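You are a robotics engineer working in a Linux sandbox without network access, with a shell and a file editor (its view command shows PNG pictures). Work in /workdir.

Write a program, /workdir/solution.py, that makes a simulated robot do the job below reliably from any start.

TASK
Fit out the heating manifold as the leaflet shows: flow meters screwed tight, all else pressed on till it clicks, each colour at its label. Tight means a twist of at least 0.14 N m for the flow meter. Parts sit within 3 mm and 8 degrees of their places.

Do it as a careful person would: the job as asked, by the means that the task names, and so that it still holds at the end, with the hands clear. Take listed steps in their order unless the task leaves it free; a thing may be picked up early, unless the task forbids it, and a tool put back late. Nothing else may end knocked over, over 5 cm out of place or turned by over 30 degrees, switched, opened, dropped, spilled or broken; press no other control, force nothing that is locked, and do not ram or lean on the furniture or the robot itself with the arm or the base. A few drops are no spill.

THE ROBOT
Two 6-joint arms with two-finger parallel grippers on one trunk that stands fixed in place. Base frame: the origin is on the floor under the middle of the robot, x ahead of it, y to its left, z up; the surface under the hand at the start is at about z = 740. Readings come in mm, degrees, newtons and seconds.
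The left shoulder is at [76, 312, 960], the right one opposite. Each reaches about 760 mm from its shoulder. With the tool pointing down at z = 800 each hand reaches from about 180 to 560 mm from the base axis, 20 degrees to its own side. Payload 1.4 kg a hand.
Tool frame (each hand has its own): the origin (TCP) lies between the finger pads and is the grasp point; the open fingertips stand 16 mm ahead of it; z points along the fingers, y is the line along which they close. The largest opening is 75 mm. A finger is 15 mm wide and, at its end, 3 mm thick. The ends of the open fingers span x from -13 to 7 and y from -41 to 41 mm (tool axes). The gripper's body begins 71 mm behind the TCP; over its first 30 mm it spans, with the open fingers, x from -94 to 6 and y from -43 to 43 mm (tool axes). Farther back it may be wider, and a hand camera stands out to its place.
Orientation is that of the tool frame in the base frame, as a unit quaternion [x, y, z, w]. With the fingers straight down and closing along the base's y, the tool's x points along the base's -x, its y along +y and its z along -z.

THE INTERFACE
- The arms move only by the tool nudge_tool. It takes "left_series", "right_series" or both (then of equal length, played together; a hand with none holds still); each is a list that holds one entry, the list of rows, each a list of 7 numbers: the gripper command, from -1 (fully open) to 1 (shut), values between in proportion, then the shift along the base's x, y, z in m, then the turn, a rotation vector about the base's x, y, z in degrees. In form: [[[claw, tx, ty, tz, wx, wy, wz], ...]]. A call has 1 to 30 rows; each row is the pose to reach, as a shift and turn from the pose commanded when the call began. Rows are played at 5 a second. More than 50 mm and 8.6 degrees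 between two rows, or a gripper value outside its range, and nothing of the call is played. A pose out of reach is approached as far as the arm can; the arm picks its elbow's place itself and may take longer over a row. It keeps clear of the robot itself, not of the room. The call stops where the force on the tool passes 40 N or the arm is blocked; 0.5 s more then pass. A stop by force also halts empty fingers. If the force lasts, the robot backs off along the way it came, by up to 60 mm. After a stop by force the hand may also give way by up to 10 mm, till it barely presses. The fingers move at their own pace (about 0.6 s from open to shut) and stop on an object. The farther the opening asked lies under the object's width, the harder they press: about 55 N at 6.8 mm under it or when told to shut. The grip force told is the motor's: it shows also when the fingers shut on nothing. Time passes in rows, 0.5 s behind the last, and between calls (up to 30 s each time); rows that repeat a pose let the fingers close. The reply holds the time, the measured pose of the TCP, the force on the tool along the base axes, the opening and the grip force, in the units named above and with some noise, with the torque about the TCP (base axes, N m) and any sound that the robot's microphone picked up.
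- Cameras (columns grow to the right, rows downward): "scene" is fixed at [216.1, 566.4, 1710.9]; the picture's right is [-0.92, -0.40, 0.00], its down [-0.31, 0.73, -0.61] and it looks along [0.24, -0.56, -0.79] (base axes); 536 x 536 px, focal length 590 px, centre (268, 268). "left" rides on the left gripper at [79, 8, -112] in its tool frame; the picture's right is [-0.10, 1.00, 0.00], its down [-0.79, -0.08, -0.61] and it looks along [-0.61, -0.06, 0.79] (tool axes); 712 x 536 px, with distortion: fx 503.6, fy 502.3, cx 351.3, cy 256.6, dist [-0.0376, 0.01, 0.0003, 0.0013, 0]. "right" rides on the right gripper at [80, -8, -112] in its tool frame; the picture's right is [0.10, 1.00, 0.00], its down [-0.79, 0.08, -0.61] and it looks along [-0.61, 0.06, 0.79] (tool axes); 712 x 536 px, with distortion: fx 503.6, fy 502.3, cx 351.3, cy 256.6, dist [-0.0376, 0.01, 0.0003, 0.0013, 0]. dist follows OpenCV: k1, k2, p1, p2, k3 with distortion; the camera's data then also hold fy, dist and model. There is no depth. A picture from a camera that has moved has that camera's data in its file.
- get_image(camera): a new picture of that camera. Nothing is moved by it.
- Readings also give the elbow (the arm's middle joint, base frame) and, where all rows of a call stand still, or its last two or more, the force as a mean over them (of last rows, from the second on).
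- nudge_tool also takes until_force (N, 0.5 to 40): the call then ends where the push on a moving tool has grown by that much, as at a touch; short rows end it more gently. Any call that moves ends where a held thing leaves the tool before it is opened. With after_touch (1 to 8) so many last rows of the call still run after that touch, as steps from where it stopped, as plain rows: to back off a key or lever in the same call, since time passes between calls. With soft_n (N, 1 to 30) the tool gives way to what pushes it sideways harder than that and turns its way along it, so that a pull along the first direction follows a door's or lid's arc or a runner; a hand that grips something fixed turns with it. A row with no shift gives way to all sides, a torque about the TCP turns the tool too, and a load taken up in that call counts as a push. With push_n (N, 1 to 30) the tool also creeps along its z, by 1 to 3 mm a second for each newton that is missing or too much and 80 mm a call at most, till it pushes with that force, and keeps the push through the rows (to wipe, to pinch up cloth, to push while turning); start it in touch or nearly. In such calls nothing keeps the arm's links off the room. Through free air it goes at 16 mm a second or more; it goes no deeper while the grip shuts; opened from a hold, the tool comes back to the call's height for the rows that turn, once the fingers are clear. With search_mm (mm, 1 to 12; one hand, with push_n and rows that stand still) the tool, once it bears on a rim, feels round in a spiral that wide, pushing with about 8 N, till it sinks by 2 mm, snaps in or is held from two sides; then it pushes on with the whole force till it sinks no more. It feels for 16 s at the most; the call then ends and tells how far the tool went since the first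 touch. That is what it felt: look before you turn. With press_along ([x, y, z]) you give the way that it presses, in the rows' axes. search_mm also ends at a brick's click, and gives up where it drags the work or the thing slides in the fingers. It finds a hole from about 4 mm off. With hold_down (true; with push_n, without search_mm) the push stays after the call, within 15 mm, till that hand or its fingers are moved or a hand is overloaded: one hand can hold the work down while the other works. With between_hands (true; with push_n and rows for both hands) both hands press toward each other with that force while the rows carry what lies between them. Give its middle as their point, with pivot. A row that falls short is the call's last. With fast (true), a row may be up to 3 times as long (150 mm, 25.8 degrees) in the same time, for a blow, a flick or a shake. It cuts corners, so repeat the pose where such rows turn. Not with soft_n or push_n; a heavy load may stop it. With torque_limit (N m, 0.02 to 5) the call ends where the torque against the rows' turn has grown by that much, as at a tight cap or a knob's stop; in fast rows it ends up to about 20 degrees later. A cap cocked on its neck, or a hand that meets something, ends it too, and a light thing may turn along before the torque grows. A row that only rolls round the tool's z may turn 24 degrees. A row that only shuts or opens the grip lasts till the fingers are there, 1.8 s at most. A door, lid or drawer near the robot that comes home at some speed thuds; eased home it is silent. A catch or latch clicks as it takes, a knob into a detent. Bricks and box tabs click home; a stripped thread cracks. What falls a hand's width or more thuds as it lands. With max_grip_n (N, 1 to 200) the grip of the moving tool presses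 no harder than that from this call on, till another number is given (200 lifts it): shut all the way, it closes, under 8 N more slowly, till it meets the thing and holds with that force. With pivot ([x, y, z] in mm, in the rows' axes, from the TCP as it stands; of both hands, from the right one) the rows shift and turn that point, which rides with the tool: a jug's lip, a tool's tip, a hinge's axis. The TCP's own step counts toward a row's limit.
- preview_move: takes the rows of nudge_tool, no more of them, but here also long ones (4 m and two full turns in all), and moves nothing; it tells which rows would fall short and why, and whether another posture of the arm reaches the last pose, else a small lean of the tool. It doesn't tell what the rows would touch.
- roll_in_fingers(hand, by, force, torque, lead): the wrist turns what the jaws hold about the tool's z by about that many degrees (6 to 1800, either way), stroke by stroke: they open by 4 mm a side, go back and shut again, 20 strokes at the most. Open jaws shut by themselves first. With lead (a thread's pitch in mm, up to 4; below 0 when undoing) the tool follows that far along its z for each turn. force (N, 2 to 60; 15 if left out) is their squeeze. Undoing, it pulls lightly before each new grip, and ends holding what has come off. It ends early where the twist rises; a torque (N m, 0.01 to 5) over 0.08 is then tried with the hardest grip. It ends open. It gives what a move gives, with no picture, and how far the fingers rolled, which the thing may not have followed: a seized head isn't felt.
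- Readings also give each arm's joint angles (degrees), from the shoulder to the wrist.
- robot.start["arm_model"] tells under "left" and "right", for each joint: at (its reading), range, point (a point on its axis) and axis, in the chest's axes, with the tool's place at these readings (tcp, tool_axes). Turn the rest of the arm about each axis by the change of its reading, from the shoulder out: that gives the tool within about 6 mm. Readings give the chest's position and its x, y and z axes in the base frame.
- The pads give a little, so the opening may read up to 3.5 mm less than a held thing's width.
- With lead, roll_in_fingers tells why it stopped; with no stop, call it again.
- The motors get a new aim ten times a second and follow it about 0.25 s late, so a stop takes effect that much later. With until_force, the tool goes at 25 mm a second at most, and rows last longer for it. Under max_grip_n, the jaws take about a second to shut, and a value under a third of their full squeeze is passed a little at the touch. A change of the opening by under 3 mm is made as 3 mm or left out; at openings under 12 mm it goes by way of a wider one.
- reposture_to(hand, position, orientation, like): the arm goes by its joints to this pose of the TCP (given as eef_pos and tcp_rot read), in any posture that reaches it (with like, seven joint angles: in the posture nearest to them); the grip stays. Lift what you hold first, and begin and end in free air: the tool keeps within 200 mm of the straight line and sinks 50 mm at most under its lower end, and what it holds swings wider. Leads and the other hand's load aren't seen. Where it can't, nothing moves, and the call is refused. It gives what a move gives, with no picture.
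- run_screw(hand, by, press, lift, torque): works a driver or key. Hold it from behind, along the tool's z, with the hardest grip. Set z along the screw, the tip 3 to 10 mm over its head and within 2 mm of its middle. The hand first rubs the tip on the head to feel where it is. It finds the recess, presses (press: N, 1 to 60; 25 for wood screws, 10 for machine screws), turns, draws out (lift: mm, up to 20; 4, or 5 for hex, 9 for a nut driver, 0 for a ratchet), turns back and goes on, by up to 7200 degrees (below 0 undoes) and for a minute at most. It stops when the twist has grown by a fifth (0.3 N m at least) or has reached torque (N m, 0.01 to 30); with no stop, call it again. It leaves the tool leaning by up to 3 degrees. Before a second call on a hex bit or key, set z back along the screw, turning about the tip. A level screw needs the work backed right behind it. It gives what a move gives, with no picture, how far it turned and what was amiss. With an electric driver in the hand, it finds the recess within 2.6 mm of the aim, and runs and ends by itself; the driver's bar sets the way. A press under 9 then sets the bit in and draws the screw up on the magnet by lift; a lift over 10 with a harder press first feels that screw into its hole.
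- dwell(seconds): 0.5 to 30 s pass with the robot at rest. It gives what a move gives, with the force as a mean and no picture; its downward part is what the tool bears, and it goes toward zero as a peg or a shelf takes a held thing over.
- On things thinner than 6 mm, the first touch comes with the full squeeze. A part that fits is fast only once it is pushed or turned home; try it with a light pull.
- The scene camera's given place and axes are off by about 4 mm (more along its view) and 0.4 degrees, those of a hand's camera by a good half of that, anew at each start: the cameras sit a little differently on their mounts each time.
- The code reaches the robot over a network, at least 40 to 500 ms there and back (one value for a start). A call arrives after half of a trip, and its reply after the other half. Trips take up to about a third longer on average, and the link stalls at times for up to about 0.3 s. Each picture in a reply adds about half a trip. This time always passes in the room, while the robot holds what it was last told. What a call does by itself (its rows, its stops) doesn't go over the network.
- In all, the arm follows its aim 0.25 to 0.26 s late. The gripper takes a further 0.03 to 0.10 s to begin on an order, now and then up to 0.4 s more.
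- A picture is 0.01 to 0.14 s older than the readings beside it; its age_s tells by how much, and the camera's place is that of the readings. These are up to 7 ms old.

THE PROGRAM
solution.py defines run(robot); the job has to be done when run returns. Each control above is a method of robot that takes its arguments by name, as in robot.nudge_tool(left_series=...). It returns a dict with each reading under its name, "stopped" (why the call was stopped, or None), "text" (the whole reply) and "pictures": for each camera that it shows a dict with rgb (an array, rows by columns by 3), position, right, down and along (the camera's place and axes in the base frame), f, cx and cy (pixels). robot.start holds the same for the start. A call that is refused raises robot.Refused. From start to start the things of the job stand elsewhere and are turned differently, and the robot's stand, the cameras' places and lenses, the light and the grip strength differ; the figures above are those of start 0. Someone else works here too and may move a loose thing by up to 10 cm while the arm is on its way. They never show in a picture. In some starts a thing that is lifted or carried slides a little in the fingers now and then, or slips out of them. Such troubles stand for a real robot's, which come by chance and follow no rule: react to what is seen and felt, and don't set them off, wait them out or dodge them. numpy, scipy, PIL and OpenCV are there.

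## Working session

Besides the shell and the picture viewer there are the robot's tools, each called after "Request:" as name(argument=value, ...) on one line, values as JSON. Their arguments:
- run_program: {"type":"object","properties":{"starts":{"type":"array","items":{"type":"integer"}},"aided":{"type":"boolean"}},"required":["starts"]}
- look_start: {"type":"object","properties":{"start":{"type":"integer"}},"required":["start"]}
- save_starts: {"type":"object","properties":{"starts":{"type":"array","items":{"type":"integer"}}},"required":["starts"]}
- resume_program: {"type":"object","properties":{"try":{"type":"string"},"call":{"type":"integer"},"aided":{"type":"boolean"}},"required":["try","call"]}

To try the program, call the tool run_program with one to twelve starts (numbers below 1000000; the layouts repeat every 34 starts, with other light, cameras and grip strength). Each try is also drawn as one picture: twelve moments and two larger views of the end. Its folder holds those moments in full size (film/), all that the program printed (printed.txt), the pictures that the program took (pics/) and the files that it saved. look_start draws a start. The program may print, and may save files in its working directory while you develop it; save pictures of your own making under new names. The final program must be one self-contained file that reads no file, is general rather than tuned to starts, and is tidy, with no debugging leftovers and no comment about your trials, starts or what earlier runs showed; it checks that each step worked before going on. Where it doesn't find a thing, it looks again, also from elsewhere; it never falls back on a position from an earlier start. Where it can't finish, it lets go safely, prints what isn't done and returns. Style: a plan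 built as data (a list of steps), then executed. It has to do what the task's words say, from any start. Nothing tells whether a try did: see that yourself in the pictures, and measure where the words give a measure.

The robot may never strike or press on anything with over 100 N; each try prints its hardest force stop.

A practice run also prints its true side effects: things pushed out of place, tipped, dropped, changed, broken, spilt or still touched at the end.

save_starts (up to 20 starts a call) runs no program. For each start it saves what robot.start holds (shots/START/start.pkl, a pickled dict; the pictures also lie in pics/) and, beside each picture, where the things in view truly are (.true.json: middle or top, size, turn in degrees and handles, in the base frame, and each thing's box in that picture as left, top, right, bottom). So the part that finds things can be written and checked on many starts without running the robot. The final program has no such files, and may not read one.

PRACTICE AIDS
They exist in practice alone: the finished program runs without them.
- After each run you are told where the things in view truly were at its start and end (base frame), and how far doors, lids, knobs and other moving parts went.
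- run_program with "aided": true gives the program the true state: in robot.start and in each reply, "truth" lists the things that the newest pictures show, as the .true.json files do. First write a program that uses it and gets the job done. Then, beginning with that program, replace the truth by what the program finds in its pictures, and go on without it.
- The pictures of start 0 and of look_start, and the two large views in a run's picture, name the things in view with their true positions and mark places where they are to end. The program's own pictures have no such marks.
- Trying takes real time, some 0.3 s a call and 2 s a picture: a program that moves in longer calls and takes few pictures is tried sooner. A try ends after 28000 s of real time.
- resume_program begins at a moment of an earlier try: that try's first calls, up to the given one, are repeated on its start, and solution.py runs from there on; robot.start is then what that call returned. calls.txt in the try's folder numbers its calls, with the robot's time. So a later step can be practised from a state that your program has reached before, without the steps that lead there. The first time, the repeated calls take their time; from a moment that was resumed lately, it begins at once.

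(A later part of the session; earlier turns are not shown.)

```bash
cd /workdir && cat src/f_scene.py src/e_calibration.py src/b_chain.py
```

```text
# --------------------------------------------------------------- the scene

def peaks(scores, places, least, apart, most):
    """The indices of the best places, no two of them close together."""
    found, scores = [], scores.copy()
    while len(found) < most and scores.max(initial=0) >= least:
        found.append(scores.argmax())
        scores[np.linalg.norm(places - places[found[-1]], axis=1) < apart] = 0
    return found


def in_rack(where):
    return stands(where) and where[2, 3] > TABLE + 3.5


@dataclass(eq=False)
class Part:
    kind: Kind
    colour: str
    pose: np.ndarray
    state: str = "loose"    # then "held", "seated" and "fast"
    clearness: float = 0.0  # how good the sighting was that placed it
    turned: float = 0.0     # how far it has been screwed in

    def __str__(self):
        return f"{self.colour} {self.kind.name}".strip()

    @property
    def solids(self):
        return placed(self.kind.shape.solids, self.pose)

    @property
    def middle(self):
        return apply(self.pose, self.kind.height / 2 * UP)

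    @property
    def tilt(self):
        """Which of its ways to rest it has."""
        return min((0, *self.kind.tilts), key=lambda tilt: abs(tilt - tilt_of(self.pose)))

    def gap(self, other):
        """The distance between two parts as seen from above."""
        return np.linalg.norm((self.middle - other.middle)[:2])


class Scene:
    """What is known of the manifold and of the parts."""

    KINDS = (METER, COLLAR, HEAD, GAUGE, HANDLE, VENT)
    PLACES = grid(np.arange(-340, 340, 3.5), np.arange(-580, 600, 3.5), 0)

    def __init__(self):
        self.parts = []
        self.votes = [dict.fromkeys(ROOM_COLOURS, 0.0) for _ in CIRCUITS]
        self.rooms = None
        self.upset = set()      # the kinds of which a part may have fallen
        self.rack = np.zeros((0, FACES, 4))
        self.manifold = manifold_shape([ROOM_COLOURS] * len(CIRCUITS))

    def solids(self, *but):
        return np.vstack([self.manifold.solids] + [
            p.solids for p in self.parts if p not in but and p.state != "held"])

    def obstacles(self, *but):
        """The things, the rack, and the strip where the leaflet leans back."""
        beside = [p.pose[1, 3] for p in self.parts if p.pose[0, 3] + p.kind.radius > 180]
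        ends = (max([-270] + [y + 55 for y in beside if y < 0]),
                min([350] + [y - 55 for y in beside if y > 150]))
        leaflet = solid([(x, y, z) for y in ends for x, z in (
            (195, TABLE), (345, TABLE + 260), (420, TABLE))])
        return np.vstack([self.solids(*but), self.rack, [leaflet]])

    def outline_rack(self):
        """Takes the rack to reach a little beyond the parts that stand in it."""
        holes = [p.pose[:2, 3] for p in self.parts if in_rack(p.pose)]
        if holes:
            middle, size, yaw = cv2.minAreaRect(np.float32(holes))
            x, y = np.array(size) / 2 + 27
            self.rack = placed([block((-x, x), (-y, y), (TABLE, RACK_TOP - 3))],
                               upright((*middle, 0), yaw))

    def loose(self, kind, colour=""):
        return [p for p in self.parts
                if (p.kind, p.colour, p.state) == (kind, colour, "loose")]

    def find_manifold(self, view, doubt):
        """The manifold as the view shows it, or None."""
        lever = FLOW_TOP * UP - view.eye
        sway = doubt[:3] + np.radians(np.cross(doubt[3:].T, lever)).T
        reach = min(2.5 * np.linalg.norm(sway, 2), 140)
        guesses = [np.eye(4)]
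        if reach > 14:
            span = np.arange(-reach, reach, 5)
            places = grid(span, span, (-20, 0, 20))
            for yaw in (-6, 0, 6):
                scores = view.colour_scores(self.manifold, spin(2, yaw), places)
                guesses += [upright(places[i], yaw) for i in
                            peaks(scores.sum(0), places, 1.5, 30, 3)]
        others = self.solids()[len(self.manifold.solids):]
        best, most = None, 0
        for guess in guesses:
            fit = Fit(guess, 1.0)
            for sweep in (20, 13) if reach > 6 else (8,):
                if fit.support > 0.3:
                    fit = view.fit(self.manifold, fit.pose, 1.5 * doubt, others,
                                   sweep, view.eye)
            worth = fit.support**4 * fit.count
            if fit.support > 0.5 and fit.count > 30 and worth > most and (
                    reach <= 14 or self.labels_agree(view, fit, others)):
                best, most = fit, worth
        return best

    def labels_agree(self, view, fit, others):
        """Whether the labels in view rule out that the fit is a circuit off."""
        shown = view.shown_colours(self.manifold, fit.pose, others)
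        labels = {index: share for index, (share, name) in shown.items()
                  if name != "brass"}
        telling = [i for i in labels if len(self.manifold.marks[i][0]) == 1]
        return (fit.support > 0.6 and len(labels) > 1 and len(telling) > 0
                and min(labels.values()) > 0.35)

    def read_labels(self, view, where):
        """Counts the room labels' colours; settles them once all are clear."""
        for votes, corners in zip(self.votes, ROOM_LABELS):
            spots = apply(where, label_spots(corners))
            spots = spots[view.sees(spots, placed(self.solids(), where))]
            if len(spots) > 6 and unit(view.eye - spots[0])[0] < -0.3:
                for name in votes:
                    votes[name] += view.share([name], spots)
        table = np.array([list(votes.values()) for votes in self.votes])
        rows, columns = linear_sum_assignment(-table)
        if np.sort(table[rows, columns])[1] > 0.5:
            self.rooms = [ROOM_COLOURS[c] for c in columns]
            self.manifold = manifold_shape([(name,) for name in self.rooms])

    @staticmethod
    def best_fit(view, kind, guess, others):
        """Fits the kind's outline near the guess.  The part may be the other way
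        up, or propped on something, if that suits the picture clearly better."""
        def attempt(where, propped=False):
            turns = 0, 12 * propped, 10 * (lies(where) or kind is HANDLE)
            free = freedom((4, 4, 6 if propped else 1.5), turns, spin(2, heading(where)))
            return view.fit(kind.shape, where, free, others, 10, apply(where, middle))

        middle = kind.height / 2 * UP
        fit = attempt(guess)
        rivals = [attempt(fit.pose, True)] if lies(guess) and fit.support > 0.3 else []
        if kind in (COLLAR, HANDLE) and fit.support > 0.3:
            rivals.append(attempt(fit.pose @ pose(2 * middle, spin(1, 180))))
        return max([fit, *rivals], key=lambda f: f.support + 0.04 * ((f is fit) + stands(f.pose)))

    def examine(self, view, kind, guess, others, known=False):
        """The part of that kind near the guess, if the view shows one.
        Of a known part only the main colour has to show."""
        level = RACK_TOP if in_rack(guess) else TABLE
        others = np.vstack([others, [[(0, 0, 1, 0.5 - level)] * FACES]])
        fit = self.best_fit(view, kind, guess, others)
        shown = view.shown_colours(kind.shape, fit.pose, others)
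        whole = (view.trace(kind.shape, fit.pose)[0][:, 2] >= level - 0.5).sum()
        shares = [shown[i][0] for i in shown if i and not known]
        if (0 not in shown or shown[0][0] < kind.showing or min(shares, default=1) < 0.5
                or (not known and len(shown) < len(kind.shape.marks))
                or fit.support < kind.support or fit.count < (0.4 if known else 0.55) * whole):
            return None
        where = self.read_dial(view, fit.pose) if kind is GAUGE and stands(guess) else fit.pose
        far = np.linalg.norm(where[:3, 3] - view.eye)
        return Part(kind, shown[0][1] if kind.colours else "", where,
                    clearness=fit.support * fit.count / whole * 300 / far)

    @staticmethod
    def read_dial(view, where):
        """A thermometer's pose, turned so that its scale reads from the -x side."""
        def brightness(angles, radii):
            spots = [spin(2, a) @ (r, 0, 25) for a in angles for r in radii]
            return view.sample(view.tones[2], view.project(apply(where, spots))).mean()

        def contrast(turn):
            ticks, needle = turn + np.linspace(-120, 120, 9), np.array([turn + 60])
            return (brightness(ticks + 15, (14, 15)) - brightness(ticks, (14, 15))
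                    + brightness(needle + (-25, 25), (6, 8, 10)) - brightness(needle, (6, 8, 10)))

        return where @ upright((0, 0, 0), max(range(0, 360, 2), key=contrast))

    def candidates(self, view, kind, tilt, places, others):
        """The poses, resting on the places, at which the kind's colours show best."""
        rest = kind.resting(tilt)
        names, points = (kind.shape.flanks if tilt else kind.shape.marks)[0]
        patch = np.vstack([ring(share * kind.radius, apply(rest, points[0, 2] * UP)[2], 7)
                           for share in (0.4, 0.9)])
        places = places[view.share(names, places[:, None] + patch) > 0.1]
        if not len(places):
            return []
        rests = [upright((0, 0, 0), yaw) @ rest for yaw in
                 (range(0, 360, 15) if lies(rest) else range(0, 180, 12) if kind is HANDLE else [0])]
        scores = np.hstack([view.colour_scores(kind.shape, m[:3, :3], places + m[:3, 3])
                            for m in rests])
        scores[0] += max(0.5 - kind.showing, 0)
        scores = scores.min(0) if tilt == 0 else np.minimum(
            scores[0], np.sort(scores, 0)[-2:].mean(0)) + 0.1 * scores.mean(0)
        ends = np.vstack([np.c_[places + m[:3, 3], places + apply(m, kind.height * UP)]
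                          for m in rests])
        likely = scores > 0.55
        scores[likely] *= view.sees(ends[likely, 3:], others)
        best = (peaks(scores, ends, 0.7, 9, 150) if lies(rest) else
                peaks(scores, ends[:, :3], 0.55, 0.8 * kind.radius, 14))
        return [shifted(rests[i // len(places)], places[i % len(places)]) for i in best]

    def footings(self, kind, places):
        """The tilts that parts of the kind are sought with, each with its places."""
        left = places[:, 1:2] > RACK_SIDE
        table, rack = places + TABLE * UP, places + RACK_TOP * UP
        footings = [(0, np.where(left & (kind.spigot > 0), rack - kind.spigot * UP, table))]
        if kind in self.upset:
            footings += [(tilt, level) for tilt in kind.tilts for level in (table, rack[left[:, 0]])]
        return footings

    def sightings(self, view):
        """The parts that the view shows on the table or in the rack."""
        others = self.solids(*[p for p in self.parts if p.state == "loose"])
        near = self.PLACES + (TABLE + 25) * UP
        near = self.PLACES[(np.linalg.norm(near - view.eye, axis=1) < 560)
                           & view.frames(near)]
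        found = [self.examine(view, kind, guess, others) for kind in self.KINDS
                 for tilt, places in self.footings(kind, near) if len(places)
                 for guess in self.candidates(view, kind, tilt, places, others)]
        kept = []
        for part in sorted(filter(None, found), key=lambda p: -p.clearness):
            if all(part.gap(other) > 24 for other in kept):
                kept.append(part)
        return kept

    def take_stock(self, view):
        """Brings the list of loose parts up to date with the view."""
        unseen = [p for p in self.parts if p.state == "loose"]
        for new in self.sightings(view):
            near = [p for p in self.parts if p.state == "loose"
                    and p.gap(new) < 24]
            same = [p for p in near if str(p) == str(new)]
            if same and (new.clearness > 0.8 * same[0].clearness
                         or same[0].gap(new) > 6):
                same[0].pose, same[0].clearness = new.pose, new.clearness
            elif all(p.clearness < new.clearness for p in near) and not same:
                self.parts = [p for p in self.parts if p not in near] + [new]
            unseen = [p for p in unseen if p not in same]
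        gone = [p for p in unseen if self.is_gone(view, p)]
        self.parts = [p for p in self.parts if p not in gone]

    def is_gone(self, view, part):
        """Whether the part's place is in plain view, and its colour is not."""
        names, (points,) = part.kind.shape.spots(
            part.pose[:3, :3], part.pose[None, :3, 3], view.eye)[0]
        return (view.sees(points, self.solids(part)).all()
                and view.share([part.colour] if part.colour else names, points) < 0.25)


# ------------------------------------------------------------- calibration

class Calibration:
    """Where an arm truly is, learnt from its pictures of the manifold.

    The unknowns are each joint's offset, its give under load and its play,
    the arm's place in the world, and the camera's seat on the hand."""

    EXPECTED = np.r_[np.zeros(6), 0.04, 0.04, 0.025, 0.3, 0.3, 0.33,
                     0.16, 0, 0, 0, 0.1, 0.02, np.zeros(12)]
    SPREAD = np.r_[0.6, 0.6, 0.6, 3, 3, 3, 0.01, 0.012, 0.012, 0.06, 0.06, 0.06,
                   0.05, 0.01, 0.01, 0.03, 0.05, 0.03,
                   60, 60, 10, 1.5, 1.5, 4, 1.5, 1.5, 1.5, 0.25, 0.25, 0.25]
    USUAL_LOAD = np.array([0, 8, 5, 0, 0, 0])
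    PLAY_LOAD = np.array([0.22, 1, 1, 0.12, 0.1, 0.1])
    SCATTER = np.array([0.45, 0.45, 0.45, 0.09, 0.09, 0.09])

    def __init__(self, chain):
        self.chain = chain
        self.values = self.EXPECTED.copy()
        self.covariance = np.diag(self.SPREAD**2)
        self.root = pose(chain.root + (-530, 80, 0))
        self.sights = []

    @property
    def base(self):
        return moved(self.root, self.values[18:24]) @ pose(-self.chain.root)

    def terms(self, q, lag):
        load = self.chain.weight_torques(q) + Chain.STIFFNESS * lag
        return np.hstack([np.eye(6), np.diag(load - self.USUAL_LOAD),
                          np.diag(np.tanh(load / self.PLAY_LOAD))])

    def errors(self, q, lag):
        """True joint angles less read ones, when they trail the aim by lag."""
        return self.terms(q, lag) @ self.values[:18]

    def camera(self, q, terms, mount):
        """The camera's pose, and the step it takes with each unknown."""
        links, base = q + terms @ self.values[:18], self.base
        seat = moved(mount, self.values[24:])
        tool = base @ self.chain.tool(links)
        camera = tool @ seat
        lever = camera[:3, 3] - self.root[:3, 3] - self.values[18:21]
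        by_base = np.eye(6)
        by_base[:3, 3:] = np.radians(np.cross(np.eye(3), lever)).T
        by_joint = np.kron(np.eye(2), base[:3, :3]) @ self.chain.jacobian(links, seat[:3, 3])
        return camera, np.hstack([by_joint @ terms, by_base,
                                  np.kron(np.eye(2), tool[:3, :3])])

    def doubt(self, q, terms, mount):
        """How far the camera may be off, as columns of steps."""
        slopes = self.camera(q, terms, mount)[1]
        return np.linalg.cholesky(slopes @ self.covariance @ slopes.T
                                  + np.diag(self.SCATTER**2))

    def learn(self, q, terms, mount, camera, information):
        """Takes in a picture that was found to be taken from that pose."""
        weight = np.linalg.solve(
            np.eye(6) + information * self.SCATTER**2, information)
        self.sights.append((q, terms, mount, camera, weight))
        for _ in range(4):
            normal = np.diag(self.SPREAD**-2)
            pull = normal @ (self.EXPECTED - self.values)
            for *reading, camera, weight in self.sights:
                expected, slopes = self.camera(*reading)
                miss = step_between(expected, camera)
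                if len(self.sights) > 4:
                    weight = weight / (1 + miss @ weight @ miss / 30)
                normal = normal + slopes.T @ weight @ slopes
                pull = pull + slopes.T @ weight @ miss
            self.covariance = np.linalg.inv(normal)
            self.values = self.values + self.covariance @ pull


# -------------------------------------------------------------- kinematics

class Chain:
    """One arm as it is drawn.  Joint vectors hold its six real joints."""

    LOW = np.array([-148.0, -88, 14, -88, 2, -118])
    HIGH = np.array([173.0, 118, 175, 88, 178, 118])
    LINKS = np.array([(20, 0, 0), (0, 0, 264), (-60, 0, 245), (0, 0, 74),
                      (0, 0, 0), (44, 0, 166.3)])
    AXES = (2, 1, 1, 1, 0, 2)
    ZERO = np.array([0, 0, 0, 0, 90, 0])
    STIFFNESS = np.radians([80, 80, 80, 10, 10, 10])    # N m per degree

    def __init__(self, side):
        hand = 1 if side == "left" else -1
        self.root = np.array([60.0, 300 * hand, 960])
        self.sense = np.array([-hand, 1, 1, 1, -hand, -hand])

    def forward(self, q):
        """The tool's pose, and the place and the axis of each joint."""
        point, axes = self.root, np.eye(3)
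        places, hinges = np.zeros((6, 3)), np.zeros((6, 3))
        for j, angle in enumerate((q - self.ZERO) * self.sense):
            places[j], hinges[j] = point, axes[:, self.AXES[j]] * self.sense[j]
            axes = axes @ spin(self.AXES[j], angle)
            point = point + axes @ self.LINKS[j]
        return pose(point, axes), places, hinges

    def tool(self, q):
        return self.forward(q)[0]

    def jacobian(self, q, point=(0, 0, 0)):
        """The step of a point of the tool for one degree of each joint."""
        tool, places, hinges = self.forward(q)
        levers = apply(tool, point) - places
        return np.vstack([np.radians(np.cross(hinges, levers)).T, hinges.T])

    def joints(self, tool):
        """The joint angles for a tool pose, or None if it is out of reach."""
        x, y, z = tool[:3, 3] - tool[:3, :3] @ self.LINKS[5] - self.root
        bearing = np.degrees(np.arctan2(y, x))
        m = spin(2, -bearing) @ tool[:3, :3]
        pitch = np.arctan2(m[0, 2], m[2, 2]) % (2 * np.pi)
        upper, wrist = self.LINKS[1, 2], self.LINKS[3, 2]
        fore = np.linalg.norm(self.LINKS[2])
        out = np.hypot(x, y) - self.LINKS[0, 0] - wrist * np.sin(pitch)
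        up = z - wrist * np.cos(pitch)
        cosine = (out**2 + up**2 - upper**2 - fore**2) / (2 * upper * fore)
        if abs(cosine) > 1:
            return None
        bend = np.arccos(cosine)
        shoulder = np.arctan2(out, up) - np.arctan2(
            fore * np.sin(bend), upper + fore * cosine)
        elbow = bend + np.arctan2(-self.LINKS[2, 0], self.LINKS[2, 2])
        q = self.ZERO + self.sense * np.degrees([
            np.radians(bearing), shoulder, elbow, pitch - shoulder - elbow,
            -np.arcsin(np.clip(m[1, 2], -1, 1)), np.arctan2(m[1, 0], m[1, 1])])
        return q if (q >= self.LOW).all() and (q <= self.HIGH).all() else None

    def weight_torques(self, q):
        """What the arm's own weight asks of each joint, roughly."""
        tool, places, hinges = self.forward(q)
        masses = [(1.4, (places[1] + places[2]) / 2, 1),
                  (1.0, (places[2] + places[3]) / 2, 2), (0.45, places[3], 2),
                  (0.4, places[4], 3),
                  (0.8, places[4] + tool[:3, :3] @ (10, 0, 60), 5)]
        moments = sum(kg * (centre - places) * (np.arange(6) <= last)[:, None]
                      for kg, centre, last in masses)
        torques = (hinges * np.cross(moments, -0.00981 * UP)).sum(1)
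        return torques * (1, 1, 1, 1, 2, 1)

    def slack(self, q):
        """About how many degrees the joints are from their limits, from a
        stretched elbow and from bringing the wrist against the robot's body."""
        x, y, _ = self.forward(q)[1][4]
        return min((q - self.LOW - (0, 0, 10, 0, 0, 0)).min(), (self.HIGH - q).min(),
                   (np.hypot(x, max(abs(y) - 330, 0)) - 235) / 2)
```

```bash
cd /workdir && cat src/a_geometry.py src/c_vision.py
```

```text
"""Fits out the heating manifold as its leaflet shows.

Lengths are in mm, angles in degrees, forces in N and torques in N m.  A pose
is a 4 x 4 matrix.  The "world" is the base frame as the hand cameras find it.
"""
import itertools
from collections import Counter
from contextlib import suppress
from dataclasses import dataclass
from functools import cached_property, lru_cache, partial

import cv2
import numpy as np
from scipy.optimize import least_squares, linear_sum_assignment
from scipy.spatial import ConvexHull
from scipy.spatial.transform import Rotation

TABLE = 740.0
UP = np.array([0.0, 0.0, 1.0])


class Trouble(Exception):
    """Something did not go as planned."""


# ---------------------------------------------------------------- geometry

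def spin(axis, angle):
    """Rotation matrix about the x (0), y (1) or z (2) axis."""
    c, s = np.cos(np.radians(angle)), np.sin(np.radians(angle))
    i, j = (axis + 1) % 3, (axis + 2) % 3
    m = np.eye(3)
    m[i, i], m[i, j], m[j, i], m[j, j] = c, -s, s, c
    return m


def pose(position=(0, 0, 0), rotation=None):
    m = np.eye(4)
    m[:3, 3] = position
    if rotation is not None:
        m[:3, :3] = rotation
    return m


def inverse(m):
    return pose(-m[:3, :3].T @ m[:3, 3], m[:3, :3].T)


def apply(m, points):
    return np.asarray(points, float) @ m[:3, :3].T + m[:3, 3]


def shifted(m, shift):
    return pose(m[:3, 3] + shift, m[:3, :3])


def raised(m, height):
    return shifted(m, height * UP)


def backed(m, by):
    return shifted(m, -by * m[:3, 2])


def turn_matrix(turn):
    return cv2.Rodrigues(np.radians(np.asarray(turn, float)))[0]


def turn_vector(rotation):
    return Rotation.from_matrix(rotation).as_rotvec(degrees=True)


def moved(m, step):
    """The pose shifted by step[:3] and turned about its origin by step[3:]."""
    return pose(m[:3, 3] + step[:3], turn_matrix(step[3:6]) @ m[:3, :3])


def step_between(a, b):
    """The step for which moved(a, step) is b."""
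    return np.r_[b[:3, 3] - a[:3, 3], turn_vector(b[:3, :3] @ a[:3, :3].T)]


def upright(position, yaw=0.0):
    return pose(position, spin(2, yaw))


def yaw_of(m):
    return np.degrees(np.arctan2(m[1, 0], m[0, 0]))


def tilt_of(m):
    return np.degrees(np.arccos(np.clip(m[2, 2], -1, 1)))


def stands(m):
    return tilt_of(m) < 15


def lies(m):
    return 15 <= tilt_of(m) < 165


def heading(m):
    """The yaw of a pose whose y axis is level, however it is pitched."""
    return np.degrees(np.arctan2(-m[0, 1], m[1, 1]))


def wrap(angle, period=360.0):
    return (angle + period / 2) % period - period / 2


def unit(v):
    return v / (np.linalg.norm(v, axis=-1, keepdims=True) + 1e-12)


def hand_axes(yaw, lean):
    """Tool axes: fingers down, closing level, tips leaning ahead along yaw."""
    return spin(2, yaw) @ spin(1, 180 - lean)


def ring(radius, z, count):
    a = np.arange(count) * 2 * np.pi / count
    return np.c_[radius * np.cos(a), radius * np.sin(a), np.full(count, z)]


def grid(xs, ys, zs):
    return np.stack(np.meshgrid(xs, ys, zs), -1).reshape(-1, 3).astype(float)


FACES = 18


def solid(corners):
    """A convex solid, as FACES half-spaces: rows (n, d) with n.x + d <= 0."""
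    planes = ConvexHull(np.asarray(corners, float)).equations
    planes = planes[np.unique(planes.round(4), axis=0, return_index=True)[1]]
    return np.resize(planes, (FACES, 4))


def block(xs, ys, zs):
    return solid(list(itertools.product(xs, ys, zs)))


def frustum(r0, z0, r1, z1):
    return solid(np.r_[ring(r0, z0, FACES - 2), ring(r1, z1, FACES - 2)])


def placed(solids, m):
    return np.asarray(solids) @ inverse(m)


def heights_over(solids, points):
    """Signed distance of each point from each face: solids x faces x points."""
    return solids[..., :3] @ points.T + solids[..., 3:]


def clearance(solids, points):
    """About the least distance between the points and the solids."""
    middle = points.mean(0, keepdims=True)
    reach = np.linalg.norm(points - middle, axis=1).max()
    near = solids[heights_over(solids, middle).max(1)[:, 0] < reach + 30]
    return heights_over(near, points).max(1).min(initial=30.0)


def hidden(solids, points, eye, swell=-0.3):
    """Which points lie behind one of the solids, as seen from the eye."""
    if not len(points):
        return np.zeros(0, bool)
    there = heights_over(solids, eye[None]) - swell
    box = np.array(list(itertools.product(*zip(points.min(0), points.max(0)))))
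    between = ~((there > 0) & (heights_over(solids, box) > swell)).all(2).any(1)
    here, there = heights_over(solids[between], points) - swell, there[between]
    crossing = here / (here - there + 1e-9)
    enter = np.where(here > 0, np.where(there > 0, 2.0, crossing), 0.0).max(1)
    leave = np.where((there > 0) & (here <= 0), crossing, 1.0).min(1)
    return (enter < leave).any(0)



# ------------------------------------------------------------------ vision

# The ranges of hue, of saturation, of brightness, and of the brightness as a
# share of that of the surroundings.
ANY = (0, 999)
COLOURS = {
    "red": ((340, 372), (0.42, 1), (25, 999), ANY),
    "pink": ((335, 380), (0.14, 0.7), (60, 999), ANY),
    "orange": ((14, 35), (0.5, 1), (60, 999), ANY),
    "yellow": ((38, 64), (0.48, 1), (60, 999), ANY),
    "green": ((85, 160), (0.28, 1), (30, 999), ANY),
    "blue": ((198, 236), (0.42, 1), (30, 999), ANY),
    "purple": ((250, 305), (0.28, 1), (30, 999), ANY),
    "brass": ((22, 62), (0.45, 1), (20, 999), ANY),
    "white": (ANY, (0, 0.22), (80, 999), (0.95, 9)),
    "grey": (ANY, (0, 0.38), (55, 999), (0.8, 9)),
    "metal": (ANY, (0, 0.2), (40, 999), ANY),
    "tan": ((10, 70), (0, 0.38), (40, 999), ANY),
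    "black": (ANY, (0, 0.55), (0, 110), (0, 0.75)),
}


@dataclass
class Shape:
    """What a thing looks like and what room it takes, in its own frame."""
    edges: np.ndarray       # rows of a point and the way the edge runs there
    cones: list             # (r0, z0, r1, z1), whose sides show as outlines
    solids: np.ndarray
    marks: list             # (colour names, points that show one of them)
    flanks: list = None     # the marks that serve when it has fallen over
    piece: tuple = None     # the size of the pieces that a large thing is sought in

    def outline(self, eye):
        rows = [self.edges]
        bearing, far = np.arctan2(eye[1], eye[0]), np.hypot(eye[0], eye[1])
        for r0, z0, r1, z1 in self.cones:
            cosine = (r0 + (r1 - r0) * (eye[2] - z0) / (z1 - z0)) / far
            if abs(cosine) < 0.95:
                for a in bearing + np.array([1, -1]) * np.arccos(cosine):
                    way = np.array([np.cos(a), np.sin(a), 0])
                    rows.append(line(r0 * way + z0 * UP, r1 * way + z1 * UP))
        return np.vstack(rows)

    def spots(self, rotation, places, eye):
        """Each mark's names, and its points for the thing at each place.
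        The marks of a round thing are turned so that their x faces the eye."""
        axes, marks = rotation.T, self.marks if stands(rotation) else self.flanks
        if self.cones:
            side = unit(np.cross(axes[2], eye - places))
            axes = np.stack(np.broadcast_arrays(np.cross(side, axes[2]), side, axes[2]), 1)
        return [(names, places[:, None] + points @ axes) for names, points in marks]


def arcs(*rings):
    """Points on the near side of rings, each given as (radius, z)."""
    return np.vstack([ring(radius, z, 12)[[-2, -1, 0, 1, 2]] for radius, z in rings])


def line(start, end, pitch=2.0):
    start, end = np.array(start, float), np.array(end, float)
    count = max(1, int(np.linalg.norm(end - start) / pitch))
    along = (np.arange(count)[:, None] + 0.75) / (count + 0.5)
    return np.c_[start + along * (end - start),
                 np.tile(unit(end - start), (count, 1))]


def loop(corners, pitch=2.0):
    return np.vstack([line(a, b, pitch)
                      for a, b in zip(corners, np.roll(corners, -1, 0))])


def circle(radius, z, x=0.0, y=0.0, pitch=2.5):
    ways = ring(1, 0, max(8, int(2 * np.pi * radius / pitch)))
    return np.c_[ways * radius + (x, y, z), np.cross(UP, ways)]


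def freedom(shifts, turns, axes=np.eye(3)):
    """How far a guessed pose may be off along and about the axes, as columns of steps."""
    return np.kron(np.eye(2), axes) * (*shifts, *turns)


@dataclass
class Fit:
    pose: np.ndarray
    support: float = 0.0            # how much of the outline was found, 0 to 1
    count: int = 0                  # how many of its points were in view
    stray: float = 0.0              # how far from the guess, in its freedoms
    information: np.ndarray = None  # what the picture tells about the step


class View:
    """A hand camera's picture, with the camera's pose in the world."""

    GRIPPER_ROWS = 0.22     # the bottom of each picture shows the grey gripper

    def __init__(self, picture, camera, fingers):
        self.pose, self.fingers = camera, fingers
        self.focal = np.array([picture["f"], picture.get("fy", picture["f"])])
        self.centre = np.array([picture["cx"], picture["cy"]])
        self.distortion = picture.get("dist", np.zeros(5))
        rgb = picture["rgb"].astype(np.float32)
        height, width = rgb.shape[:2]
        self.size = np.array([width, height * (1 - self.GRIPPER_ROWS)])
        grey = rgb[-30:, width // 3:2 * width // 3].mean((0, 1))
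        self.rgb = cv2.GaussianBlur(rgb * (grey.mean() / grey)**0.6, (0, 0), 0.7)
        soft = cv2.GaussianBlur(self.rgb, (0, 0), 0.9)
        hue, saturation, value = cv2.split(cv2.cvtColor(soft, cv2.COLOR_RGB2HSV))
        self.tones = hue, saturation, value, value / (cv2.blur(value, (91, 91)) + 1)
        du, dv = (cv2.Sobel(soft, -1, *way) / 8 for way in ((1, 0), (0, 1)))
        self.slopes = np.dstack(
            [(du * du).sum(2), (du * dv).sum(2), (dv * dv).sum(2)])
        self.masks = {}

    @property
    def eye(self):
        return self.pose[:3, 3]

    def move_to(self, camera):
        self.fingers = placed(self.fingers, camera @ inverse(self.pose))
        self.pose = camera

    def project(self, points):
        local = (points - self.eye) @ self.pose[:3, :3]
        flat = local[..., :2] / np.maximum(local[..., 2:], 1e-3)
        x, y = np.moveaxis(np.clip(flat, -1.5, 1.5), -1, 0)
        k1, k2, p1, p2, k3 = self.distortion
        r2 = x * x + y * y
        gain = 1 + r2 * (k1 + r2 * (k2 + r2 * k3))
        return self.centre + self.focal * np.stack(
            [x * gain + 2 * p1 * x * y + p2 * (r2 + 2 * x * x),
             y * gain + p1 * (r2 + 2 * y * y) + 2 * p2 * x * y], -1)

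    def frames(self, points):
        pixels = self.project(points)
        return ((pixels > 4) & (pixels < self.size - 5)).all(1)

    def sees(self, points, solids):
        """Which points are in the picture and not behind anything."""
        seen = self.frames(points)
        seen[seen] = ~hidden(self.fingers, points[seen], self.eye, 1.5)
        seen[seen] = ~hidden(solids, points[seen], self.eye)
        return seen

    @staticmethod
    def sample(image, pixels):
        flat = pixels.reshape(len(pixels), -1, 2).astype(np.float32)
        values = np.concatenate([
            cv2.remap(image, flat[i:i + 30000], None, cv2.INTER_LINEAR)
            for i in range(0, len(flat), 30000)])
        return values.reshape(pixels.shape[:-1] + image.shape[2:])

    def mask(self, name):
        if name not in self.masks:
            (low, high), *ranges = COLOURS[name]
            found = (self.tones[0] - low) % 360 <= high - low
            for tone, (low, high) in zip(self.tones[1:], ranges):
                found &= (tone >= low) & (tone <= high)
            found[int(self.size[1]):] = False
            self.masks[name] = found.astype(np.float32)
        return self.masks[name]

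    def share(self, names, points):
        """The share of the points (last but one axis) with such a colour."""
        mask = np.max([self.mask(name) for name in names], 0)
        return self.sample(mask, self.project(points)).mean(-1)

    def colour_scores(self, shape, rotation, places):
        """How well the shape's colours show, for it standing at each place."""
        return np.array([self.share(*mark)
                         for mark in shape.spots(rotation, places, self.eye)])

    def shown_colours(self, shape, where, others):
        """For each mark in view, the colour it shows best and how well."""
        shown = {}
        marks = shape.spots(where[:3, :3], where[None, :3, 3], self.eye)
        for index, (names, (points,)) in enumerate(marks):
            seen = self.sees(points, others)
            if index > 0 and not stands(where):
                seen &= ~hidden(placed(shape.solids, where), points, self.eye, -2.5)
            if seen.mean() >= 0.5:
                shown[index] = max((self.share([name], points[seen]), name)
                                   for name in names)
        return shown

    def edge_strength(self, pixels, normals):
        """0 to 1: how clear an edge with that normal shows at each pixel."""
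        uu, uv, vv = np.moveaxis(self.sample(self.slopes, pixels), -1, 0)
        u, v = np.moveaxis(normals, -1, 0)
        across = np.maximum(uu * u * u + 2 * uv * u * v + vv * v * v, 0)
        along = np.maximum(uu + vv - across, 0)
        clear = np.maximum(np.sqrt(across) - 1.5 * np.sqrt(along) - 0.7, 0)
        return clear / (clear + 2.5)

    def nearest_edges(self, pixels, normals, reach):
        """How far along its normal each pixel's edge lies, and its weight."""
        steps = np.arange(-reach - 1, reach + 1.1, 0.5)
        spots = pixels[:, None] + steps[:, None] * normals[:, None]
        aside = normals[:, None, ::-1] * (1, -1)
        colours = sum(self.sample(self.rgb, spots + k * aside)
                      for k in (-1, 0, 1)) / 3
        rise = np.linalg.norm(colours[:, 3:] - colours[:, :-3], axis=2)
        steps = (steps[4:-1] + steps[1:-4]) / 2
        before, peak, after = rise[:, :-2], rise[:, 1:-1], rise[:, 2:]
        height = peak * (peak >= before) * (peak >= after)
        best = (np.sqrt(height) * np.exp(-0.5 * (steps / reach)**2)).argmax(1)
        at = np.arange(len(pixels)), best
        fine = (before - after)[at] / ((before + after - 2 * peak)[at] - 1e-6)
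        return (steps[best] + np.clip(fine, -1, 1) / 4,
                np.clip((height[at] - 4) / 12, 0, 1))

    def trace(self, shape, where, others=None):
        """The outline's points, pixels and normals: all that face the camera,
        or, given the other things' solids, those that are in view."""
        rows = shape.outline(apply(inverse(where), self.eye))
        points = apply(where, rows[:, :3])
        seen = ~hidden(placed(shape.solids, where), points, self.eye)
        if others is not None:
            seen[seen] = self.sees(points[seen], others)
        points, ways = points[seen], rows[seen, 3:] @ where[:3, :3].T
        pixels = self.project(points)
        ways = unit(self.project(points + 0.1 * ways) - pixels)
        return points, pixels, ways[:, ::-1] * (1, -1)

    def sweep(self, pixels, normals, reach, pieces):
        """Shifts each piece of an outline to where it lies best on the edges,
        and tells how far that takes each pixel along its normal."""
        span = np.arange(-reach, reach + 0.1, 1.0 if reach < 9 else 1.5)
        shifts = np.array(list(itertools.product(span, span)))
        strength = self.edge_strength(pixels + shifts[:, None], normals)
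        strength *= 1 - 0.15 * (shifts**2).sum(1, keepdims=True) / reach**2
        offsets = np.zeros(len(pixels))
        for piece in np.unique(pieces):
            own = pieces == piece
            offsets[own] = normals[own] @ shifts[strength[:, own].sum(1).argmax()]
        return offsets

    def fit(self, shape, guess, free, others, sweep=0, pivot=None):
        """Lays the shape's outline on the picture's edges.

        free holds the guess's freedoms, as steps about the pivot, and sweep
        tells by how many pixels it may be off."""
        pivot = pose(guess[:3, 3] if pivot is None else pivot)
        amounts, where = np.zeros(free.shape[1]), guess
        rounds = [("whole", sweep)] * (sweep > 0)
        if sweep > 12:
            rounds += [("pieces", 14), ("pieces", 7)] if shape.piece else [("whole", 6)]
        rounds += [("points", reach) for reach in (4, 3, 2, 1.5, 1.5)]
        for manner, reach in rounds:
            points, pixels, normals = self.trace(shape, where, others)
            if len(points) < 12:
                return Fit(guess)
            if manner == "points":
                offsets, weights = self.nearest_edges(pixels, normals, reach)
            else:
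                pieces = np.zeros(len(points))
                if manner == "pieces":
                    pieces = apply(inverse(where), points) // shape.piece @ (50, 1, 0)
                offsets = self.sweep(pixels, normals, reach, pieces)
                weights = np.ones(len(points))
            scale = reach / 2.5
            pulls = np.stack([((self.project(points + 0.01 * way) - pixels)
                               * normals).sum(1) / 0.01 for way in np.eye(3)], 1)
            levers = points - pivot[:3, 3] - (free @ amounts)[:3]
            slopes = np.c_[pulls, np.radians(np.cross(levers, pulls))]
            rows, change = slopes @ free, np.zeros(len(amounts))
            for loose in (3, 2, 1, 1):
                misses = (offsets - rows @ change) / (scale * loose)
                trust = weights / (1 + misses**2)**2 / max(1.0, scale)**2
                change = np.linalg.solve(
                    rows.T * trust @ rows + np.eye(len(amounts)),
                    rows.T * trust @ offsets - amounts)
            amounts = amounts + change
            where = moved(pivot, free @ amounts) @ inverse(pivot) @ guess
        spots = pixels + normals * (rows @ change)[:, None]
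        return Fit(where, self.edge_strength(spots, normals).mean(), len(points),
                   np.linalg.norm(amounts), slopes.T * trust @ slopes)
```

```bash
cd /workdir && cat dev/log.sh; cat dev/sum.py; cat dev/hooks.py; ls; ls runs 2>/dev/null | tail -5
```

```text
#!/bin/bash
# compact view of a dev log: log.sh run from to
awk -F'[][]' -v a=$2 -v b=$3 '$2>=a && $2<=b' /workdir/runs/$1/dev.txt | grep -v "\] turn \|DEV $\|\] strip" | sed 's/ F \[.*gap/ gap/; s/ t [0-9.]*//; s/  */ /g' | cut -c1-${4:-150}
import sys,re,glob
for d in sorted(sum((glob.glob(f'/workdir/runs/{a}*') for a in sys.argv[1:]),[])):
    out=[];peck=push=carry=0;tr=[];last=None;n=0
    for l in open(d+'/dev.txt'):
        m=re.match(r'\[(\d+)\] (.*)',l)
        if not m: continue
        c,t=int(m[1]),m[2]
        if t.startswith('landed'): peck+=1
        elif t.startswith('pushed'): push+=1
        elif t.startswith('CARRY'): carry+=1
        elif t.startswith('SURVEY') and t.split()[1]!='18': tr.append(f'  [{c}] {t[:40]}')
        elif t.startswith('TROUBLE'):
            t=re.sub(r'TROUBLE \w+ \w+ the (.*?) at (circuit \d|the \w+ bar)',r'\1:',t)[:110]
            if t!=last: tr.append(f'  [{c}] {t}')
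            last=t
        elif '>>' in t and re.search('force|crack|thud|blocked',t) and 'left the tool' not in t: tr.append(f'  [{c}] {t.strip()[:130]}')
        elif t.startswith('DONE'):
            k=re.search('meter|collar|head|handle|vent',t.replace('thermometer','meterG'))[0][:2];k='ga' if 'thermo' in t else k
            out.append(k+(f'(c{carry})' if carry>1 else '')+(f'(k{peck}@{c})' if peck>1 else '')+(f'(p{push})' if push>1 else ''));peck=push=carry=0
    print(d.split('/')[-1],' '.join(out));print('\n'.join(tr)) if tr else 0

# ======================= DEV =======================
import pickle,time,traceback,sys
np.set_printoptions(precision=1,suppress=True,linewidth=200,floatmode='fixed')
DEVLOG=open('dev.txt','w');VIEWS=[];NCALL=[0]
def say(*a):
    print(f'[{NCALL[0]}]',*[round(float(x),2) if isinstance(x,(float,np.floating)) else x for x in a],file=DEVLOG,flush=True)
class Spy:
    def __init__(s,r): s.r=r;s.start=r.start;s.Refused=r.Refused;s.truth=None
    def __getattr__(s,n):
        def f(**k):
            r=getattr(s.r,n)(**k);NCALL[0]+=1
            odd=[l for l in r.get('text','').split('\n') if l and not l.startswith(('stops so','time','left_','right_','chest','left joints','right joints'))]
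            if odd and n!='get_image': say('   >>',' / '.join(odd)[:400])
            if 'pictures' in r and n=='get_image': s.pic=r['pictures'][k['camera']];s.truth=r.get('truth')
            return r
        return f
_look=Arm.look
def look(s):
    v=_look(s);p=dict(s.robot.pic);p['rgb']=cv2.imencode('.jpg',p['rgb'],[1,96,cv2.IMWRITE_JPEG_SAMPLING_FACTOR,cv2.IMWRITE_JPEG_SAMPLING_FACTOR_444])[1]
    v.rec=dict(call=NCALL[0],pic=p,side=s.side,pose=v.pose,gap=s.gap,tool=s.tool,truth=s.robot.truth,fits=[],parts=[(q.kind.name,q.colour,q.pose.copy(),q.state) for q in WORKER[0].scene.parts],held=s.held and (s.held.kind.name,s.in_hand.copy()));VIEWS.append(v.rec);return v
Arm.look=look
_mv=View.move_to
def mv(s,c):
    s.rec['tool']=c@inverse(s.pose)@s.rec['tool'];_mv(s,c);s.rec['pose']=c
View.move_to=mv
_reg=Lookout.register
def reg(s,arm,view):
    c=view.pose;m=_reg(s,arm,view);view.rec['manifold']=m
    if m is None or np.linalg.norm(step_between(c,inverse(m)@view.pose)[:3])>1.5: say('view',len(VIEWS)-1,arm.side,'manifold',None if m is None else step_between(c,inverse(m)@view.pose))
    return m
Lookout.register=reg
WORKER=[None];_init=Lookout.__init__
def init(s,r): WORKER[0]=s;_init(s,r)
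Lookout.__init__=init
def guarded(f):
    def run(robot):
        t=time.time()
        try: f(Spy(robot))
        except BaseException: say(traceback.format_exc());_print(traceback.format_exc()[-900:])
        finally: say('real time',time.time()-t,'cpu',time.process_time());pickle.dump(VIEWS,open('views.pkl','wb'));pickle.dump(PLAYS,open('plays.pkl','wb'))
    return run
PLAYS=[];_play=Arm.play
def play(s,aims,**k):
    rec=dict(call=NCALL[0],side=s.side,q0=s.q.copy(),aim0=s.aim.copy(),aims=np.array(aims),links0=s.links,who=sys._getframe(1).f_code.co_name,held=bool(s.held),opts=k,path=np.array(sys._getframe(1).f_locals.get('path',[])),fr=s.friction.copy(),sag=s.sag.copy())
    r=_play(s,aims,**k);rec.update(q=s.q.copy(),links=s.links,stop=r,F=s.reply[s.side+'_ft_force'],T=s.reply[s.side+'_ft_torque'],time=s.reply['time']);PLAYS.append(rec);return r
Arm.play=play
STARTS={0: [247, 484, 280, -443], 1: [252, 479, 275, -450], 2: [302, 141, 278, -441], 3: [247, 468, 274, -452], 4: [243, 487, 280, -436], 5: [250, 472, 273, -450], 6: [252, 478, 275, -447], 7: [239, 489, 281, -432], 8: [258, 472, 304, -148], 9: [246, 485, 279, -440], 10: [245, 485, 276, -437], 11: [257, 464, 266, -457], 12: [253, 474, 270, -449], 13: [243, 476, 275, -443], 14: [308, 132, 274, -450], 15: [262, 465, 266, -461], 16: [246, 480, 276, -442], 17: [248, 483, 275, -442], 18: [244, 486, 280, -438], 19: [308, 126, 266, -457], 20: [244, 486, 279, -435], 21: [232, 482, 285, -432], 22: [249, 479, 274, -444], 23: [327, 222, 278, -435], 24: [240, 489, 285, -434], 25: [249, 478, 275, -444], 26: [252, 478, 271, -445], 27: [251, 477, 276, -448], 28: [254, 474, 270, -447], 29: [258, 470, 269, -454], 30: [250, 473, 270, -448], 31: [278, 436, 242, -483], 32: [252, 474, 271, -448], 33: [304, 132, 279, -443]}
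def which(robot): return min(STARTS,key=lambda s:np.linalg.norm(np.r_[robot.start['left_eef_pos'][:2],robot.start['right_eef_pos'][:2]]-STARTS[s]))

def ft(arm):
    r=arm.reply;s=arm.side
    return f"F {np.array(r.get(s+'_mean force',r[s+'_ft_force']))} T {(np.array(r[s+'_ft_torque'])*100).round().astype(int)} gap {arm.gap} grip {r[s+'_grip_force']} t {r['time']}"
TN={METER:'flow meter',COLLAR:'lock collar',HEAD:'valve head',GAUGE:'pipe thermometer',HANDLE:'wing handle',VENT:'air vent'}
def tru(arm,kind,near):
    T=[t for t in (getattr(arm.robot,'truth',None) or []) if t['name']==TN[kind]]
    if not T: return None
    t=min(T,key=lambda t:np.linalg.norm(np.array(t['centre'][:2])-apply(inverse(arm.calibration.base),near)[:2]));return [t['centre'],t['yaw'],t['tilt'],t['foot_top_z']]
def note(view,kind,fit):
    if fit: view.rec['fits'].append((kind.name,fit.pose))
    return ''
def show(c): return c and f'{c.part} {c.part.pose[:3,3].round()} t{c.part.tilt} {c.pick.hold.arm.side[0]} g{c.pick.hold.grip.width:.0f}/{c.pick.hold.grip.height} lean {c.pick.hold.lean} {heading(c.pick.tool):.0f}>{heading(c.place.tool):.0f}{" steep"*int(c.pick.steep)} w {c.worth:.1f} to {c.place.where[:2,3]} t{tilt_of(c.place.where):.0f}'
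def rel(arm,seat):
    p=arm.part_pose;return np.r_[p[:3,3]-seat[:3,3],step_between(seat,p)[3:]]
LOOKS=[True]
def devlook(w,arm,step,part=None):
    if not LOOKS[0]: return ''
    v=arm.look();f=w.scene.find_manifold(v,arm.calibration.doubt(*arm.sight));m=f.pose if f else np.eye(4);v.rec['manifold']=m
    kind=(part or arm.held).kind;g=part.pose if part else arm.part_pose;ax=spin(2,heading(arm.tool))
    fit=v.fit(kind.shape,g,freedom((2.5,2,2.5),(2.5,2.5,5*(kind is HANDLE)),ax),w.scene.solids(part),10,apply(g,(0,0,kind.height/2)));note(v,kind,fit)
    ref=step.seat if step else part.pose;p=inverse(m)@fit.pose;v.rec['ref']=ref
    return f"view {len(VIEWS)-1} seen(ahead,left,up) {ax.T@(p[:3,3]-ref[:3,3])} believed {ax.T@((inverse(m)@g)[:3,3]-ref[:3,3])} tilt {tilt_of(p):.1f} yaw {yaw_of(p):.0f} sup {fit.support:.2f} {f is not None} {tru(arm,kind,g[:3,3])}"
_print=print
def print(*a,**k):
    if 'file' in k: _print(*a,**k)
    else: _print('PRINT',*a,file=DEVLOG,flush=True)
anchor.py
ba.py
build.sh
dev
dev.txt
errfit.py
errfit2.py
exp1.py
fitman.py
kin.py
layouts.py
mk.sh
montage.py
ortho.py
pics
runs
sfm.py
shots
solution.py
src
start0
tmp
024_start56
025_start54
025_start81
025_start82
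025_start90
```

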